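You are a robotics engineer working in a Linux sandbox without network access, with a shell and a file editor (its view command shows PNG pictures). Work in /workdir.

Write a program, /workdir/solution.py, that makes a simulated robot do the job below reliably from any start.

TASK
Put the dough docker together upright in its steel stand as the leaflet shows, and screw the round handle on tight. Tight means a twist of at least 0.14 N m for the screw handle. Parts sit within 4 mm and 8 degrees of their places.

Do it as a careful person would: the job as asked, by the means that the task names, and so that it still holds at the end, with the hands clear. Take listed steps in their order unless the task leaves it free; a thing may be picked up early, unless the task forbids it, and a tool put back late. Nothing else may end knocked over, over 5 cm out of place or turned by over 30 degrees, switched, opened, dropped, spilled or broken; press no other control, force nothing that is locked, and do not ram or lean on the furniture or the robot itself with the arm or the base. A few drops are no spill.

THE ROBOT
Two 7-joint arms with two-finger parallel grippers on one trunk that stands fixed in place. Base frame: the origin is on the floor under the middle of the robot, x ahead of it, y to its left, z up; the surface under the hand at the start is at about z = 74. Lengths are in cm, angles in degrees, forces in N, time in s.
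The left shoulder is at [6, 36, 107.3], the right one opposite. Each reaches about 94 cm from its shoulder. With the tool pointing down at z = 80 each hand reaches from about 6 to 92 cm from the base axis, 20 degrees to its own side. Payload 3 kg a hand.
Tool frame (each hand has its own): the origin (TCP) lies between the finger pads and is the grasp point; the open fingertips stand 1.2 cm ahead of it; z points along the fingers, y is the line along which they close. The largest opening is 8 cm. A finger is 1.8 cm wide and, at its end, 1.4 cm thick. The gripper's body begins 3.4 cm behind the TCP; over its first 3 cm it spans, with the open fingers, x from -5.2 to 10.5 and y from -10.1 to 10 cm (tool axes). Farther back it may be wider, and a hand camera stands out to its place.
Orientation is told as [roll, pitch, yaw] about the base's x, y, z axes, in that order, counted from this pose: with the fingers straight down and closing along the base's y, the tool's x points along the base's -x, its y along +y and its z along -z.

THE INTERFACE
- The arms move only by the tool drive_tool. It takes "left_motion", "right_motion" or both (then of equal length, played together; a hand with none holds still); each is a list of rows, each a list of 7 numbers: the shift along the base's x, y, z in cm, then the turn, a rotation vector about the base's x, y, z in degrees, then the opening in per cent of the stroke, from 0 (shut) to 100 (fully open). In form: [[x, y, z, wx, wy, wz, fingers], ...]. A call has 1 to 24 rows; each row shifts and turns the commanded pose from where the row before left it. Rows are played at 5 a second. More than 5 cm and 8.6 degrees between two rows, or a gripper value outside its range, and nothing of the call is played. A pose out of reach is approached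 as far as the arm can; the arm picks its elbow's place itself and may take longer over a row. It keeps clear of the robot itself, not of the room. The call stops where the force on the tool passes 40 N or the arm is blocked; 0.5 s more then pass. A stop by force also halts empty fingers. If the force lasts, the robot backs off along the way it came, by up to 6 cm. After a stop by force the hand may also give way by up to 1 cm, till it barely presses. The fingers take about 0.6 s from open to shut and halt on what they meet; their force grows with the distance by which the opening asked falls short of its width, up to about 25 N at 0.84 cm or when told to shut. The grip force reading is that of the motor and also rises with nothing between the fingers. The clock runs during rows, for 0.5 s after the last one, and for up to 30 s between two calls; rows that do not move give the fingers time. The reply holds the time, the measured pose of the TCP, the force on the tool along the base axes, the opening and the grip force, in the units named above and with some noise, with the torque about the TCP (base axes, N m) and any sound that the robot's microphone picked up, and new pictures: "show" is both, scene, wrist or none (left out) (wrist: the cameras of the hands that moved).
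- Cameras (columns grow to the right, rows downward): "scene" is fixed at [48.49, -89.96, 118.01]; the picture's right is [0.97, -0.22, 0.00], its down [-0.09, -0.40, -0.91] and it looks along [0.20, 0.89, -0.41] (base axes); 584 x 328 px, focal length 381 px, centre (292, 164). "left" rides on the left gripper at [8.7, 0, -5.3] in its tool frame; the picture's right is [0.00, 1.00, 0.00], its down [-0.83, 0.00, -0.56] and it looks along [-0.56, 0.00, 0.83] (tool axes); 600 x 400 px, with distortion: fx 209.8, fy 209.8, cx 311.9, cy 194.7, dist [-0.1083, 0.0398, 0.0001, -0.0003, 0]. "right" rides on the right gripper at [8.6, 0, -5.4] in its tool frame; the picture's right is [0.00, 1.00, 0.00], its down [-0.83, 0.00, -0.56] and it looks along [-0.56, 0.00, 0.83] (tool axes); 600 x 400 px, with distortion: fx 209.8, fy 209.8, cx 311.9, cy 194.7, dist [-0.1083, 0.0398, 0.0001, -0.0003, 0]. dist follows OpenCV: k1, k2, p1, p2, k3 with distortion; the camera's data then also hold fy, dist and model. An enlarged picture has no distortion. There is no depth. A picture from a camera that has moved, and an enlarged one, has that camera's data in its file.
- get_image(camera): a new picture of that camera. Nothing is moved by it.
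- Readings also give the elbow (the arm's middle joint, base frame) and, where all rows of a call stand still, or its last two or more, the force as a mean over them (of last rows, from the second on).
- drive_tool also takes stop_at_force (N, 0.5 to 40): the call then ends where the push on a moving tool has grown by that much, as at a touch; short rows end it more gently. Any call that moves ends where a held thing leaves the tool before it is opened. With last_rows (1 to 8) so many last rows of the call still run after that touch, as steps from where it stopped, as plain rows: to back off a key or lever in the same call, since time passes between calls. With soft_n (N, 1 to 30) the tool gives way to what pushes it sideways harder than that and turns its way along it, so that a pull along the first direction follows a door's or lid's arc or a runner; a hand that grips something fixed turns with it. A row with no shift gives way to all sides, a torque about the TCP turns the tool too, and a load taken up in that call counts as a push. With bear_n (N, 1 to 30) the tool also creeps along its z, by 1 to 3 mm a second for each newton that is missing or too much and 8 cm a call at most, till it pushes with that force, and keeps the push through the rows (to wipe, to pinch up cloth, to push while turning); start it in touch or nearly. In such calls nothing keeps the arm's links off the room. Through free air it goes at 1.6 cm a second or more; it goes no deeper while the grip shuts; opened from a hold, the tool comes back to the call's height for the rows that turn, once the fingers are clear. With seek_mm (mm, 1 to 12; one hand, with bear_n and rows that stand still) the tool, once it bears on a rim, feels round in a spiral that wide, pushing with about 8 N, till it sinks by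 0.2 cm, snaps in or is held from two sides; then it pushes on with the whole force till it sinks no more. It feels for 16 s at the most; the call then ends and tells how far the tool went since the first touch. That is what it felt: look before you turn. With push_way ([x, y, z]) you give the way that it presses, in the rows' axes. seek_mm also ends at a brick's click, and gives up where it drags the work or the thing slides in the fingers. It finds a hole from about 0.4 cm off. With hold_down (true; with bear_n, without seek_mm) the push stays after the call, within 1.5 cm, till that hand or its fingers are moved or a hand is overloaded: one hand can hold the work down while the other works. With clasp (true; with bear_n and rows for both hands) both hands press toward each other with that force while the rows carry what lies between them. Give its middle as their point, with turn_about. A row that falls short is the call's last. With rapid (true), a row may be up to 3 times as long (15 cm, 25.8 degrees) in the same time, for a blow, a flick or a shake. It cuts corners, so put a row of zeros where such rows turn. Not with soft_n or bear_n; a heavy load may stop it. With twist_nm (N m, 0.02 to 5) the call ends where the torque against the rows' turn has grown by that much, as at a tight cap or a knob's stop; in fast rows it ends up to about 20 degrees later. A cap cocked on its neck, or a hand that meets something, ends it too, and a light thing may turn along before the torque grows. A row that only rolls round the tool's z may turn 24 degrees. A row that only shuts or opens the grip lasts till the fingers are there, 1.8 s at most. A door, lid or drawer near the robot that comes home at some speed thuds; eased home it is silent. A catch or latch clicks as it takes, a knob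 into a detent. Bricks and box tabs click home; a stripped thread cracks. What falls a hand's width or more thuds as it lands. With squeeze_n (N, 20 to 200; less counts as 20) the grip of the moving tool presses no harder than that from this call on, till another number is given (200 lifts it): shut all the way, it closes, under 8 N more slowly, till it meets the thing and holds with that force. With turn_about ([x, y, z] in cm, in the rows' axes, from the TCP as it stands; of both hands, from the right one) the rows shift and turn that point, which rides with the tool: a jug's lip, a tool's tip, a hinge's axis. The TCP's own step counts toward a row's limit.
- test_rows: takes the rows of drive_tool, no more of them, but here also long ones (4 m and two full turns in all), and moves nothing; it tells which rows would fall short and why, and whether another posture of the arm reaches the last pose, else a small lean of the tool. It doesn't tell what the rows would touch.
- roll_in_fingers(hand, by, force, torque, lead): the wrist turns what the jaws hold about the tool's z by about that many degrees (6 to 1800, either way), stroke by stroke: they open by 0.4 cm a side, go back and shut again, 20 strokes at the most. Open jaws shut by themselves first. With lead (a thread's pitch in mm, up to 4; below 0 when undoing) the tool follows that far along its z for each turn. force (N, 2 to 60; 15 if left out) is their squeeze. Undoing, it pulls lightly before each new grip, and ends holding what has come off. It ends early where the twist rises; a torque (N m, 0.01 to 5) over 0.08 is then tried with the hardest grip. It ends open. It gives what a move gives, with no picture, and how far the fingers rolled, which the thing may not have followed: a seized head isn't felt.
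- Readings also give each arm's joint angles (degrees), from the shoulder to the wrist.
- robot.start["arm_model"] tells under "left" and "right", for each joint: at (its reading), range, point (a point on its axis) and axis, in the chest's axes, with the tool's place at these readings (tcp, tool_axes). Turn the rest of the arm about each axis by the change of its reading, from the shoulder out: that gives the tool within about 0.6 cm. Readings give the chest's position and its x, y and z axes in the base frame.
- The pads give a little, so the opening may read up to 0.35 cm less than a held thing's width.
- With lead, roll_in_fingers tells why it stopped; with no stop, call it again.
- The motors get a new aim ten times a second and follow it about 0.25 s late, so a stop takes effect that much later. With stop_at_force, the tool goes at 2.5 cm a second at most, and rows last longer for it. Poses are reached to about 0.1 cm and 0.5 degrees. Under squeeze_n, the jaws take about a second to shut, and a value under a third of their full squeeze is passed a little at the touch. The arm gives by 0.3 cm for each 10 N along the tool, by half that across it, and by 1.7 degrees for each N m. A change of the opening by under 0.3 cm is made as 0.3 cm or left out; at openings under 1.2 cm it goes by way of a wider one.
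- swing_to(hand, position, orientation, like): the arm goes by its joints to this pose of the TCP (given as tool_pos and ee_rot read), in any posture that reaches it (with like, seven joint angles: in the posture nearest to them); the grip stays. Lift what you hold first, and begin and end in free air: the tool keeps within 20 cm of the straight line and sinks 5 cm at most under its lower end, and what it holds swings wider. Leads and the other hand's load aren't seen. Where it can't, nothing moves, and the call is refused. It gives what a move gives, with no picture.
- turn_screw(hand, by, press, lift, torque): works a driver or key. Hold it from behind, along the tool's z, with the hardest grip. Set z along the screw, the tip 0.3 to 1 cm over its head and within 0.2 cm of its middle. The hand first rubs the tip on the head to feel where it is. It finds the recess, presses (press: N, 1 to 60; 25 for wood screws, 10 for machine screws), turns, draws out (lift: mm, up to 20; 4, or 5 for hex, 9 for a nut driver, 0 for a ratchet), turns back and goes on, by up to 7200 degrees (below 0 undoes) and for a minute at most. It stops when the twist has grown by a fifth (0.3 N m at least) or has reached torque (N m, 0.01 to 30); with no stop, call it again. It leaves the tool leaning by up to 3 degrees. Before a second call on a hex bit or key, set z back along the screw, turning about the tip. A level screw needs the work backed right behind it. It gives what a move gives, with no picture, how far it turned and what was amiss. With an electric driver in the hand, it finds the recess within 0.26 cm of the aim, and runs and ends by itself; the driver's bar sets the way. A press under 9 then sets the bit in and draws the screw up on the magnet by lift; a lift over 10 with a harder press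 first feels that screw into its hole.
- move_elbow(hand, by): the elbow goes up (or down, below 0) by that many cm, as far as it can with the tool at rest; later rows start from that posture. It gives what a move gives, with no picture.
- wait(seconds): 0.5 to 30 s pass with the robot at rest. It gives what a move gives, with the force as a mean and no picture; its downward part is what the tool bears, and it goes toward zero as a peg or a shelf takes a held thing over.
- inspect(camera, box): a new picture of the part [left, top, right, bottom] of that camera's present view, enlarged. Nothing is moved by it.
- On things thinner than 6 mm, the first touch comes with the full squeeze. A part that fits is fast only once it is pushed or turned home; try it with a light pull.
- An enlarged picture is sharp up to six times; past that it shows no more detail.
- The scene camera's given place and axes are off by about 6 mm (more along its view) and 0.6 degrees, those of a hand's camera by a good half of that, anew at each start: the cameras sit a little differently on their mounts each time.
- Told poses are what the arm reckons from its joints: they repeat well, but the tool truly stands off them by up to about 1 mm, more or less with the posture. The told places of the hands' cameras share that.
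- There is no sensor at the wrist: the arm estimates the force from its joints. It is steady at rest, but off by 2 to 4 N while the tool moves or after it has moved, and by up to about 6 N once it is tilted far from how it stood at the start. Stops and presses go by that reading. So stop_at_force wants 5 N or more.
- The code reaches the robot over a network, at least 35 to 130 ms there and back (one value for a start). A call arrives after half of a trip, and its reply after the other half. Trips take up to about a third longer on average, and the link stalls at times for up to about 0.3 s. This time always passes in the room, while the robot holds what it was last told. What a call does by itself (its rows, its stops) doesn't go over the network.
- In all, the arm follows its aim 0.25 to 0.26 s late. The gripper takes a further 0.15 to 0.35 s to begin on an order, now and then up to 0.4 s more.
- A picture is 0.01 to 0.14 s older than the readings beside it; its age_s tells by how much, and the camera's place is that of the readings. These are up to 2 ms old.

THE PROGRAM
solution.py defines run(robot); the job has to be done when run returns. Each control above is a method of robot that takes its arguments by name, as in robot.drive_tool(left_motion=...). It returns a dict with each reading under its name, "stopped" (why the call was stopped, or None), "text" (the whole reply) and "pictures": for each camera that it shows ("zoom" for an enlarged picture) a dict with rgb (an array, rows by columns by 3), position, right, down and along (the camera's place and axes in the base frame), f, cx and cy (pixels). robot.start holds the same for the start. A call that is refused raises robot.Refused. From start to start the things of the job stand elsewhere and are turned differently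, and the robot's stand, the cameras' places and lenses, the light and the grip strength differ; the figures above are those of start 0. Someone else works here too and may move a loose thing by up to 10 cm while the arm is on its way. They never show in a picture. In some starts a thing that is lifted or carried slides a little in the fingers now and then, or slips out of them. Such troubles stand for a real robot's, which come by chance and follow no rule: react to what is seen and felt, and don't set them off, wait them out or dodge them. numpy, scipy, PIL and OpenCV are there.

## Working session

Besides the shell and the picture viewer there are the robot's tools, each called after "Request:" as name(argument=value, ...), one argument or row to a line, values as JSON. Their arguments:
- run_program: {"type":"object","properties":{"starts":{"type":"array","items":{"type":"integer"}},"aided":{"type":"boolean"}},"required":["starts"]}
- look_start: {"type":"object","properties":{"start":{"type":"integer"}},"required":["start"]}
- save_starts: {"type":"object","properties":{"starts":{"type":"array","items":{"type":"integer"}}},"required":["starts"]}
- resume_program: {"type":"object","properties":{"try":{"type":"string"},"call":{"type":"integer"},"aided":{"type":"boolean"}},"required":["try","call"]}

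Start 0 reads:
time: 0.0
left_tool_pos: [57.48, 22.84, 101.49]
left_ee_rot: [-0.1, -0.1, 0.1]
left_force: [0.0, 0.0, 0.0]
left_ft_torque: [0.0, 0.0, 0.0]
left_finger_gap: 8.0
left_grip_force: 0.1
left_joint angles: [9.2, 0.8, 5.2, 126.3, -0.1, 52.7, 14.5]
left_elbow: [14.42, 33.89, 138.8]
right_tool_pos: [51.53, -23.82, 105.75]
right_ee_rot: [0.0, 0.0, 0.0]
right_force: [0.0, 0.0, 0.0]
right_ft_torque: [0.0, 0.0, 0.0]
right_finger_gap: 8.0
right_grip_force: 0.0
right_joint angles: [7.8, -12.2, 6.9, 134.3, 1.7, 57.9, 13.6]
right_elbow: [7.2, -34.81, 139.9]
chest position: [0.01, 0.01, 107.32]
chest axes: [[1.0, 0.0004, 0.0], [-0.0004, 1.0, 0.0], [0.0, 0.0, 1.0]]
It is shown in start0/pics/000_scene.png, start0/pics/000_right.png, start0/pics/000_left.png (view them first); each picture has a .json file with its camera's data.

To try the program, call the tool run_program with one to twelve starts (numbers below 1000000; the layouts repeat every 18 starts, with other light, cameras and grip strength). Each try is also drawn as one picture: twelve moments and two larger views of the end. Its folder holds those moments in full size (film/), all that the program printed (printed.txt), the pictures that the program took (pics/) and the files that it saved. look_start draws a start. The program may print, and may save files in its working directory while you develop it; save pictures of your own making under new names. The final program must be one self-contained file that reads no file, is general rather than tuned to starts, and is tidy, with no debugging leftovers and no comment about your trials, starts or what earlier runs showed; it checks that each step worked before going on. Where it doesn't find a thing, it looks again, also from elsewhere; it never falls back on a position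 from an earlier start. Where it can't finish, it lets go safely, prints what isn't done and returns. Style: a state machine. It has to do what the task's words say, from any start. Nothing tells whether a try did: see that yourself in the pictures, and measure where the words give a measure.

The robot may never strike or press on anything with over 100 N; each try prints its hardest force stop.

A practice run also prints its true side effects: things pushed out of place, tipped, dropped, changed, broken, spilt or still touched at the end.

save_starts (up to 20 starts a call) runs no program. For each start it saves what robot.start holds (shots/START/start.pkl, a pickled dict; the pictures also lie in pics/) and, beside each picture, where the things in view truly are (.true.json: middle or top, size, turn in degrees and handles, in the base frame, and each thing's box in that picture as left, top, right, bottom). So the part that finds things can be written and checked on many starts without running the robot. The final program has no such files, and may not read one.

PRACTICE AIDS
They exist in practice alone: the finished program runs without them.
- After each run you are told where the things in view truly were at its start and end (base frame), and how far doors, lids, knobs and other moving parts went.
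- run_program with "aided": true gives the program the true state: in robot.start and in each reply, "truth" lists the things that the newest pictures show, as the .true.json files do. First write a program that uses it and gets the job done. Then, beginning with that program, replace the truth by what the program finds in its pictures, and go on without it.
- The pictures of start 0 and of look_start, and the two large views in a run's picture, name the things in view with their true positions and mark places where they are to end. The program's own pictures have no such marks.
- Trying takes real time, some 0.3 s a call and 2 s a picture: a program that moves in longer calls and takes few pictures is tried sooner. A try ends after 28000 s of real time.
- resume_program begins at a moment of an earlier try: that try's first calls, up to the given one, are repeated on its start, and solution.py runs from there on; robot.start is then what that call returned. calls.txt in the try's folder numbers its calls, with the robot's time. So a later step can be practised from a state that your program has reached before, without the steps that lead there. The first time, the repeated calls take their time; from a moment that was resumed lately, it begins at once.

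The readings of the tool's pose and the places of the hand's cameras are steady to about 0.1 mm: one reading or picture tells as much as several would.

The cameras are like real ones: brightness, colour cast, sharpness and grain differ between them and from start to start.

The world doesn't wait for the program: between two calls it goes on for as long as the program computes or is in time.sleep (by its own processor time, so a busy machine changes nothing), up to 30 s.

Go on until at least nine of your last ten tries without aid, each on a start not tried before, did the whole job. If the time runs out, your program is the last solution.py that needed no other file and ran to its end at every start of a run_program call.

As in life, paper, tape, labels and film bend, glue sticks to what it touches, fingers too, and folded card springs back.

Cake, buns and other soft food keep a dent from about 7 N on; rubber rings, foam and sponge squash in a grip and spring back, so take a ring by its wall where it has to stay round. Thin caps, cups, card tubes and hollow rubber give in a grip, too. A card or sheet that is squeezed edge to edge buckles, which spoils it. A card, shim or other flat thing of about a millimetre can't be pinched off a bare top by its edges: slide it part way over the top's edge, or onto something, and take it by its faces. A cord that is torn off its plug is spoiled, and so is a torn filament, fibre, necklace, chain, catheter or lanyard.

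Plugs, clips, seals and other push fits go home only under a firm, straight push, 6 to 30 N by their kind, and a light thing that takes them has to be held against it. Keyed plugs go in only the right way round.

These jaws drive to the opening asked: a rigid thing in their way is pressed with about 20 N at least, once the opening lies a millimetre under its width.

```bash
cd /workdir; ls -laR . | head -50; cat start0/pics/*.json; nproc; python3 -c "import cv2, scipy, numpy; print(cv2.__version__, scipy.__version__, numpy.__version__)"
```

```text
.:
total 16
drwxr-xr-x  4 agent agent 4096 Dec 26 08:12 .
drwxr-xr-x 22 root  root  4096 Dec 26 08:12 ..
drwxr-xr-x  2 agent agent 4096 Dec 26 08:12 pics
drwxr-xr-x  3 agent agent 4096 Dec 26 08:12 start0

./pics:
total 8
drwxr-xr-x 2 agent agent 4096 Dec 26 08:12 .
drwxr-xr-x 4 agent agent 4096 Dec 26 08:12 ..

./start0:
total 12
drwxr-xr-x 3 agent agent 4096 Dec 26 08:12 .
drwxr-xr-x 4 agent agent 4096 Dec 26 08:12 ..
drwxr-xr-x 2 agent agent 4096 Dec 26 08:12 pics

./start0/pics:
total 932
drwxr-xr-x 2 agent agent   4096 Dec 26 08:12 .
drwxr-xr-x 3 agent agent   4096 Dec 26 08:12 ..
-rw-r--r-- 1 agent agent    271 Jan  1  1970 000_left.json
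-rw-r--r-- 1 agent agent 295437 Jan  1  1970 000_left.png
-rw-r--r-- 1 agent agent    272 Jan  1  1970 000_right.json
-rw-r--r-- 1 agent agent 366069 Jan  1  1970 000_right.png
-rw-r--r-- 1 agent agent    196 Jan  1  1970 000_scene.json
-rw-r--r-- 1 agent agent 265163 Jan  1  1970 000_scene.png
{"position": [48.78, 22.8, 106.81], "right": [-0.0012, 1.0, -0.0001], "down": [0.8256, 0.001, 0.5642], "along": [0.5642, 0.0006, -0.8256], "f": 209.8, "cx": 311.9, "cy": 194.7, "fy": 209.8, "dist": [-0.1083, 0.0398, 0.0001, -0.0003, 0], "model": "radial", "age_s": 0.099}{"position": [42.8, -23.85, 111.04], "right": [0.0001, 1.0, 0.0013], "down": [0.8273, -0.0008, 0.5618], "along": [0.5618, 0.0009, -0.8273], "f": 209.8, "cx": 311.9, "cy": 194.7, "fy": 209.8, "dist": [-0.1083, 0.0398, 0.0001, -0.0003, 0], "model": "radial", "age_s": 0.088}{"position": [48.49, -89.96, 118.01], "right": [0.975, -0.2223, 0.0], "down": [-0.0913, -0.4006, -0.9117], "along": [0.2027, 0.8889, -0.4108], "f": 380.6, "cx": 292.0, "cy": 164.0, "age_s": 0.114}2
4.12.0 1.16.1 2.3.5
```

View /workdir/start0/pics/000_scene.png

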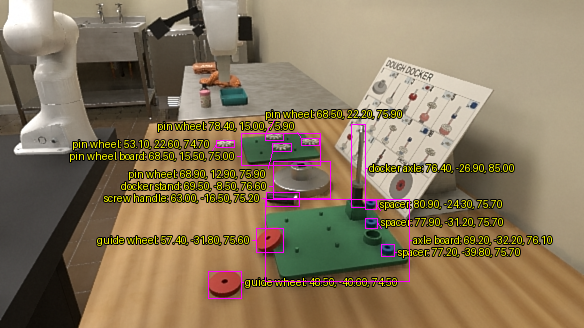

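View /workdir/start0/pics/000_right.png

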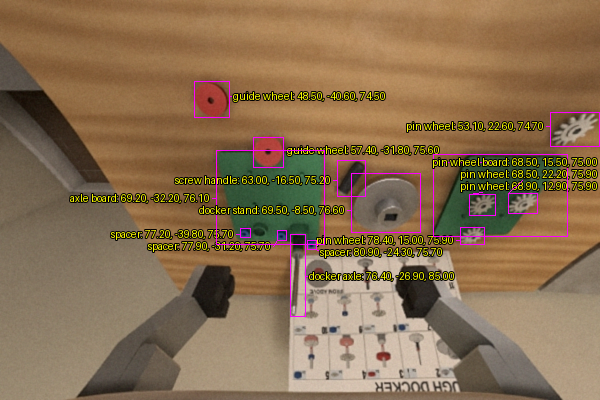

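View /workdir/start0/pics/000_left.png

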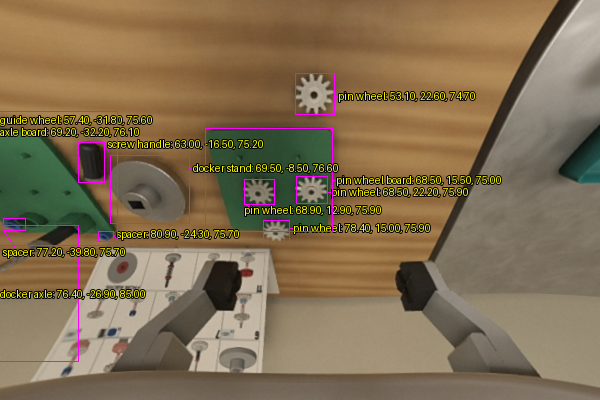

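Request:
save_starts(
  starts=[0,1,2,3,4,5,6,7,8,9,10,11,12,13,14,15,16,17],
)

```text
shots/0: start.pkl, pics/000_scene.true.json, pics/000_right.true.json, pics/000_left.true.json
shots/1: start.pkl, pics/000_scene.true.json, pics/000_right.true.json, pics/000_left.true.json
shots/2: start.pkl, pics/000_scene.true.json, pics/000_right.true.json, pics/000_left.true.json
shots/3: start.pkl, pics/000_scene.true.json, pics/000_right.true.json, pics/000_left.true.json
shots/4: start.pkl, pics/000_scene.true.json, pics/000_right.true.json, pics/000_left.true.json
shots/5: start.pkl, pics/000_scene.true.json, pics/000_right.true.json, pics/000_left.true.json
shots/6: start.pkl, pics/000_scene.true.json, pics/000_right.true.json, pics/000_left.true.json
shots/7: start.pkl, pics/000_scene.true.json, pics/000_right.true.json, pics/000_left.true.json
shots/8: start.pkl, pics/000_scene.true.json, pics/000_right.true.json, pics/000_left.true.json
shots/9: start.pkl, pics/000_scene.true.json, pics/000_right.true.json, pics/000_left.true.json
shots/10: start.pkl, pics/000_scene.true.json, pics/000_right.true.json, pics/000_left.true.json
shots/11: start.pkl, pics/000_scene.true.json, pics/000_right.true.json, pics/000_left.true.json
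shots/12: start.pkl, pics/000_scene.true.json, pics/000_right.true.json, pics/000_left.true.json
shots/13: start.pkl, pics/000_scene.true.json, pics/000_right.true.json, pics/000_left.true.json
shots/14: start.pkl, pics/000_scene.true.json, pics/000_right.true.json, pics/000_left.true.json
shots/15: start.pkl, pics/000_scene.true.json, pics/000_right.true.json, pics/000_left.true.json
shots/16: start.pkl, pics/000_scene.true.json, pics/000_right.true.json, pics/000_left.true.json
shots/17: start.pkl, pics/000_scene.true.json, pics/000_right.true.json, pics/000_left.true.json
```

```bash
cd /workdir; cat > solution.py <<'EOF'
import numpy as np
from PIL import Image
def run(robot):
    s = robot.start
    print(s.keys())
    print(s.get('truth'))
    print(s['arm_model'])
    r = robot.inspect(camera='scene', box=[330,50,510,210])
    print(r['text'])
    print({k:(v if k!='rgb' else v.shape) for k,v in r['pictures']['zoom'].items()})
    r = robot.inspect(camera='scene', box=[380,55,500,135])
    r = robot.inspect(camera='scene', box=[335,120,475,205])
    r = robot.inspect(camera='right', box=[280,240,480,400])
    r = robot.inspect(camera='left', box=[30,240,290,390])
    r = robot.inspect(camera='scene', box=[200,110,420,310])
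    r = robot.inspect(camera='scene', box=[320,110,410,260])
    r = robot.inspect(camera='scene', box=[255,150,345,215])
    r = robot.inspect(camera='scene', box=[210,120,330,175])
    r = robot.inspect(camera='scene', box=[200,220,300,305])
EOF
```

```text
(no output)
```

Request:
run_program(
  starts=[0],
  aided=true,
)

```text
start 0: the program ran to its end; ended at 1 s after 10 calls; force stops 0; side effects: none; picture: runs/002_start0/film.png
truly, at the start (base frame, cm): docker axle middle [76.4, -26.9, 85.0], turned -92.0 degrees; guide wheel middle [57.4, -31.8, 75.6], turned 12.0 degrees; pin wheel middle [78.4, 15.0, 75.9], turned 12.0 degrees; spacer middle [77.9, -31.2, 75.7], turned 56.0 degrees; pin wheel middle [53.1, 22.6, 74.7], turned 158.0 degrees; spacer middle [77.2, -39.8, 75.7], turned 6.0 degrees; pin wheel middle [68.9, 12.9, 75.9], turned 16.0 degrees; spacer middle [80.9, -24.3, 75.7], turned 114.0 degrees; pin wheel middle [68.5, 22.2, 75.9], turned 51.0 degrees; guide wheel middle [48.5, -40.6, 74.5], turned -44.0 degrees; screw handle middle [63.0, -16.5, 75.2], turned -116.0 degrees; pin wheel board middle [68.5, 15.5, 75.0], turned -90.0 degrees; axle board middle [69.2, -32.2, 76.1], turned -92.0 degrees; docker stand middle [69.5, -8.5, 76.6], turned -90.0 degrees
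truly, at the end (base frame, cm): docker axle middle [76.4, -26.9, 85.0], turned -92.0 degrees; guide wheel middle [57.4, -31.8, 75.6], turned 12.0 degrees; pin wheel middle [78.4, 15.0, 75.9], turned 12.0 degrees; spacer middle [77.9, -31.2, 75.7], turned 56.0 degrees; pin wheel middle [53.1, 22.6, 74.7], turned 158.0 degrees; spacer middle [77.2, -39.8, 75.7], turned 6.0 degrees; pin wheel middle [68.9, 12.9, 75.9], turned 16.0 degrees; spacer middle [80.9, -24.3, 75.7], turned 114.0 degrees; pin wheel middle [68.5, 22.2, 75.9], turned 51.0 degrees; guide wheel middle [48.5, -40.6, 74.5], turned -44.0 degrees; screw handle middle [63.0, -16.5, 75.2], turned -116.0 degrees; pin wheel board middle [68.5, 15.5, 75.0], turned -90.0 degrees; axle board middle [69.2, -32.2, 76.1], turned -92.0 degrees; docker stand middle [69.5, -8.5, 76.6], turned -90.0 degrees
], 'size': [5.5, 5.5, 1.4], 'yaw': 51.0, 'tilt': 0, 'foot_top_z': [75.2, 76.6]}, {'name': 'guide wheel', 'centre': [48.5, -40.6, 74.5], 'size': [5.2, 5.2, 1.0], 'yaw': -44.0, 'tilt': 0, 'foot_top_z': [74.0, 75.0]}, {'name': 'screw handle', 'centre': [63.0, -16.5, 75.2], 'size': [2.5, 2.5, 7.0], 'yaw': -116.0, 'tilt': 90, 'foot_top_z': [73.4, 77.0]}, {'name': 'pin wheel board', 'centre': [68.5, 15.5, 75.0], 'size': [20.0, 21.0, 2.0], 'yaw': -90.0, 'tilt': 0, 'foot_top_z': [74.0, 76.0]}, {'name': 'axle board', 'centre': [69.2, -32.2, 76.1], 'size': [20.0, 23.0, 4.2], 'yaw': -92.0, 'tilt': 0, 'foot_top_z': [74.0, 78.2]}, {'name': 'docker stand', 'centre': [69.5, -8.5, 76.6], 'size': [14.0, 14.0, 5.2], 'yaw': -90.0, 'tilt': 0, 'foot_top_z': [74.0, 79.2]}]
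{'left': {'at': [9.2, 0.82, 5.17, 126.33, -0.06, 52.7, 14.48], 'range': [[-164.0, 164.0], [-99.0, 99.0], [-164.0, 164.0], [6.0, 174.0], [-164.0, 164.0], [-33.0, 179.0], [-209.0, 119.0]], 'point': [[6.0, 36.0, 0.0], [6.0, 36.0, 0.0], [6.45, 35.93, 31.6], [14.44, 33.88, 31.48], [48.91, 25.03, 14.86], [48.91, 25.03, 14.86], [57.46, 22.83, 4.19]], 'axis': [[0.0, 0.0, -1.0], [0.1599, 0.9871, 0.0], [-0.0142, 0.0023, -0.9999], [0.2481, 0.9687, -0.0013], [-0.7719, 0.1985, 0.6039], [0.2487, 0.9686, -0.0004], [-0.0023, 0.0011, 1.0]], 'slides': [False, False, False, False, False, False, False], 'tcp': [57.48, 22.82, -5.81], 'tool_axes': [[-1.0, -0.0014, -0.0023], [-0.0014, 1.0, -0.0011], [0.0023, -0.0011, -1.0]]}, 'right': {'at': [7.79, -12.22, 6.89, 134.32, 1.74, 57.85, 13.58], 'range': [[-164.0, 164.0], [-99.0, 99.0], [-164.0, 164.0], [6.0, 174.0], [-164.0, 164.0], [-33.0, 179.0], [-209.0, 119.0]], 'point': [[6.0, -36.0, 0.0], [6.0, -36.0, 0.0], [-0.63, -36.91, 30.88], [7.17, -34.84, 32.62], [42.97, -25.92, 19.15], [42.97, -25.92, 19.15], [51.52, -23.85, 8.45]], 'axis': [[0.0, 0.0, 1.0], [-0.1355, 0.9908, 0.0], [-0.2097, -0.0287, 0.9773], [-0.2507, 0.9677, -0.0254], [0.8227, 0.1991, -0.5324], [-0.2351, 0.972, 0.0003], [-0.0005, 0.0002, -1.0]], 'slides': [False, False, False, False, False, False, False], 'tcp': [51.51, -23.85, -1.55], 'tool_axes': [[-1.0, -0.0003, 0.0005], [-0.0003, 1.0, 0.0002], [-0.0005, 0.0002, -1.0]]}}
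2.05 times; it has an f, cx and cy of its own
{'position': array([ 48.49, -89.96, 118.01]), 'right': array([ 0.975 , -0.2223,  0.    ]), 'down': array([-0.0913, -0.4006, -0.9117]), 'along': array([ 0.2027,  0.8889, -0.4108]), 'f': 780.2, 'cx': 29.6, 'cy': 233.7, 'age_s': 0.094, 'rgb': (328, 584, 3)}
```

```bash
cd /workdir; ls -R runs | head -80; cat runs/002_start0/printed.txt | head -c 5000; cat shots/0/pics/000_scene.true.json; cat runs/002_start0/calls.txt
```

```text
runs:
002_start0

runs/002_start0:
calls.txt
film
film.png
pics
printed.txt
solution.py

runs/002_start0/film:
00_0s.png
01_0s.png
02_0s.png
03_0s.png
04_0s.png
05_0s.png
06_1s.png
07_1s.png
08_1s.png
09_1s.png
10_1s.png
11_1s.png

runs/002_start0/pics:
000_left.json
000_left.png
000_right.json
000_right.png
000_scene.json
000_scene.png
001_zoom.json
001_zoom.png
002_zoom.json
002_zoom.png
003_zoom.json
003_zoom.png
004_zoom.json
004_zoom.png
005_zoom.json
005_zoom.png
006_zoom.json
006_zoom.png
007_zoom.json
007_zoom.png
008_zoom.json
008_zoom.png
009_zoom.json
009_zoom.png
010_zoom.json
010_zoom.png
dict_keys(['stopped', 'text', 'time', 'left_tool_pos', 'left_ee_rot', 'left_force', 'left_ft_torque', 'left_finger_gap', 'left_grip_force', 'left_joint angles', 'left_elbow', 'right_tool_pos', 'right_ee_rot', 'right_force', 'right_ft_torque', 'right_finger_gap', 'right_grip_force', 'right_joint angles', 'right_elbow', 'chest position', 'chest axes', 'truth', 'pictures', 'arm_model'])
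[{'name': 'docker axle', 'centre': [76.4, -26.9, 85.0], 'size': [2.6, 2.6, 19.6], 'yaw': -92.0, 'tilt': 0, 'foot_top_z': [75.2, 94.8]}, {'name': 'guide wheel', 'centre': [57.4, -31.8, 75.6], 'size': [5.2, 5.2, 1.0], 'yaw': 12.0, 'tilt': 26, 'foot_top_z': [73.8, 77.4]}, {'name': 'pin wheel', 'centre': [78.4, 15.0, 75.9], 'size': [5.5, 5.5, 1.4], 'yaw': 12.0, 'tilt': 0, 'foot_top_z': [75.2, 76.6]}, {'name': 'spacer', 'centre': [77.9, -31.2, 75.7], 'size': [2.2, 2.2, 1.0], 'yaw': 56.0, 'tilt': 0, 'foot_top_z': [75.2, 76.2]}, {'name': 'pin wheel', 'centre': [53.1, 22.6, 74.7], 'size': [5.5, 5.5, 1.4], 'yaw': 158.0, 'tilt': 0, 'foot_top_z': [74.0, 75.4]}, {'name': 'spacer', 'centre': [77.2, -39.8, 75.7], 'size': [2.2, 2.2, 1.0], 'yaw': 6.0, 'tilt': 0, 'foot_top_z': [75.2, 76.2]}, {'name': 'pin wheel', 'centre': [68.9, 12.9, 75.9], 'size': [5.5, 5.5, 1.4], 'yaw': 16.0, 'tilt': 0, 'foot_top_z': [75.2, 76.6]}, {'name': 'spacer', 'centre': [80.9, -24.3, 75.7], 'size': [2.2, 2.2, 1.0], 'yaw': 114.0, 'tilt': 0, 'foot_top_z': [75.2, 76.2]}, {'name': 'pin wheel', 'centre': [68.5, 22.2, 75.9], 'size': [5.5, 5.5, 1.4], 'yaw': 51.0, 'tilt': 0, 'foot_top_z': [75.2, 76.6]}, {'name': 'guide wheel', 'centre': [48.5, -40.6, 74.5], 'size': [5.2, 5.2, 1.0], 'yaw': -44.0, 'tilt': 0, 'foot_top_z': [74.0, 75.0]}, {'name': 'screw handle', 'centre': [63.0, -16.5, 75.2], 'size': [2.5, 2.5, 7.0], 'yaw': -116.0, 'tilt': 90, 'foot_top_z': [73.4, 77.0]}, {'name': 'pin wheel board', 'centre': [68.5, 15.5, 75.0], 'size': [20.0, 21.0, 2.0], 'yaw': -90.0, 'tilt': 0, 'foot_top_z': [74.0, 76.0]}, {'name': 'axle board', 'centre': [69.2, -32.2, 76.1], 'size': [20.0, 23.0, 4.2], 'yaw': -92.0, 'tilt': 0, 'foot_top_z': [74.0, 78.2]}, {'name': 'docker stand', 'centre': [69.5, -8.5, 76.6], 'size': [14.0, 14.0, 5.2],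 'yaw': -90.0, 'tilt': 0, 'foot_top_z': [74.0, 79.2]}]
{'left': {'at': [9.2, 0.82, 5.17, 126.33, -0.06, 52.7, 14.48], 'range': [[-164.0, 164.0], [-99.0, 99.0], [-164.0, 164.0], [6.0, 174.0], [-164.0, 164.0], [-33.0, 179.0], [-209.0, 119.0]], 'point': [[6.0, 36.0, 0.0], [6.0, 36.0, 0.0], [6.45, 35.93, 31.6], [14.44, 33.88, 31.48], [48.91, 25.03, 14.86], [48.91, 25.03, 14.86], [57.46, 22.83, 4.19]], 'axis': [[0.0, 0.0, -1.0], [0.1599, 0.9871, 0.0], [-0.0142, 0.0023, -0.9999], [0.2481, 0.9687, -0.0013], [-0.7719, 0.1985, 0.6039], [0.2487, 0.9686, -0.0004], [-0.0023, 0.0011, 1.0]], 'slides': [False, False, False, False, False, False, False], 'tcp': [57.48, 22.82, -5.81], 'tool_axes': [[-1.0, -0.0014, -0.0023], [-0.0014, 1.0, -0.0011], [0.0023, -0.0011, -1.0]]}, 'right': {'at': [7.79, -12.22, 6.89, 134.32, 1.74, 57.85, 13.58], 'range': [[-164.0, 164.0], [-99.0, 99.0], [-164.0, 164.0], [6.0, 174.0], [-164.0, 164.0], [-33.0, 179.0], [-209.0, 119.0]], 'point': [[6.0, -36.0, 0.0], [6.0, -36.0, 0.0], [-0.63, -36.91, 30.88], [7.17, -34.84, 32.62], [42.97, -25.92, 19.15], [42.97, -25.92, 19.15], [51.52, -23.85, 8.45]], 'axis': [[0.0, 0.0, 1.0], [-0.1355, 0.9908, 0.0], [-0.2097, -0.0287, 0.9773], [-0.2507, 0.9677, -0.0254], [0.8227, 0.1991, -0.5324], [-0.2351, 0.972, 0.0003], [-0.0005, 0.0002, -1.0]], 'slides': [False, False, False, False, False, False, False], 'tcp': [51.51, -23.85, -1.55], 'tool_axes': [[-1.0, -0.0003, 0.0005], [-0.0003, 1.0, 0.0002], [-0.0005, 0.0002, -1.0]]}}
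2.05 times; it has an f, cx and cy of its own
{'position': array([ 48.49, -89.96, 118.01]), 'right': array([ 0.975 , -0.2223,  0.    ]), 'down': array([-0.0913, -0.4006, -0.9117]), 'along': array([ 0.2027,  0.8889, -0.4108]), 'f': 780.2, 'cx': 29.6, 'cy': 233.7, 'age_s': 0.094, 'rgb': (328, 584, 3)}
{"time_s": 0.0, "things": [{"name": "docker axle", "centre": [76.4, -26.9, 85.0], "size": [2.6, 2.6, 19.6], "yaw": -92.0, "tilt": 0, "foot_top_z": [75.2, 94.8], "box": [351, 124, 365, 207]}, {"name": "guide wheel", "centre": [57.4, -31.8, 75.6], "size": [5.2, 5.2, 1.0], "yaw": 12.0, "tilt": 26, "foot_top_z": [73.8, 77.4], "box": [256, 228, 283, 252]}, {"name": "pin wheel", "centre": [78.4, 15.0, 75.9], "size": [5.5, 5.5, 1.4], "yaw": 12.0, "tilt": 0, "foot_top_z": [75.2, 76.6], "box": [301, 138, 319, 145]}, {"name": "spacer", "centre": [77.9, -31.2, 75.7], "size": [2.2, 2.2, 1.0], "yaw": 56.0, "tilt": 0, "foot_top_z": [75.2, 76.2], "box": [365, 218, 377, 228]}, {"name": "pin wheel", "centre": [53.1, 22.6, 74.7], "size": [5.5, 5.5, 1.4], "yaw": 158.0, "tilt": 0, "foot_top_z": [74.0, 75.4], "box": [216, 140, 234, 147]}, {"name": "spacer", "centre": [77.2, -39.8, 75.7], "size": [2.2, 2.2, 1.0], "yaw": 6.0, "tilt": 0, "foot_top_z": [75.2, 76.2], "box": [381, 244, 394, 256]}, {"name": "pin wheel", "centre": [68.9, 12.9, 75.9], "size": [5.5, 5.5, 1.4], "yaw": 16.0, "tilt": 0, "foot_top_z": [75.2, 76.6], "box": [272, 143, 291, 151]}, {"name": "spacer", "centre": [80.9, -24.3, 75.7], "size": [2.2, 2.2, 1.0], "yaw": 114.0, "tilt": 0, "foot_top_z": [75.2, 76.2], "box": [365, 200, 376, 209]}, {"name": "pin wheel", "centre": [68.5, 22.2, 75.9], "size": [5.5, 5.5, 1.4], "yaw": 51.0, "tilt": 0, "foot_top_z": [75.2, 76.6], "box": [265, 133, 283, 140]}, {"name": "guide wheel", "centre": [48.5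, -40.6, 74.5], "size": [5.2, 5.2, 1.0], "yaw": -44.0, "tilt": 0, "foot_top_z": [74.0, 75.0], "box": [208, 271, 241, 298]}, {"name": "screw handle", "centre": [63.0, -16.5, 75.2], "size": [2.5, 2.5, 7.0], "yaw": -116.0, "tilt": 90, "foot_top_z": [73.4, 77.0], "box": [266, 192, 299, 206]}, {"name": "pin wheel board", "centre": [68.5, 15.5, 75.0], "size": [20.0, 21.0, 2.0], "yaw": -90.0, "tilt": 0, "foot_top_z": [74.0, 76.0], "box": [241, 133, 320, 165]}, {"name": "axle board", "centre": [69.2, -32.2, 76.1], "size": [20.0, 23.0, 4.2], "yaw": -92.0, "tilt": 0, "foot_top_z": [74.0, 78.2], "box": [265, 199, 409, 281]}, {"name": "docker stand", "centre": [69.5, -8.5, 76.6], "size": [14.0, 14.0, 5.2], "yaw": -90.0, "tilt": 0, "foot_top_z": [74.0, 79.2], "box": [273, 161, 330, 198]}]}1 0.1 s inspect
2 0.2 s inspect
3 0.3 s inspect
4 0.4 s inspect
5 0.5 s inspect
6 0.6 s inspect
7 0.7 s inspect
8 0.8 s inspect
9 0.9 s inspect
10 1.0 s inspect
```

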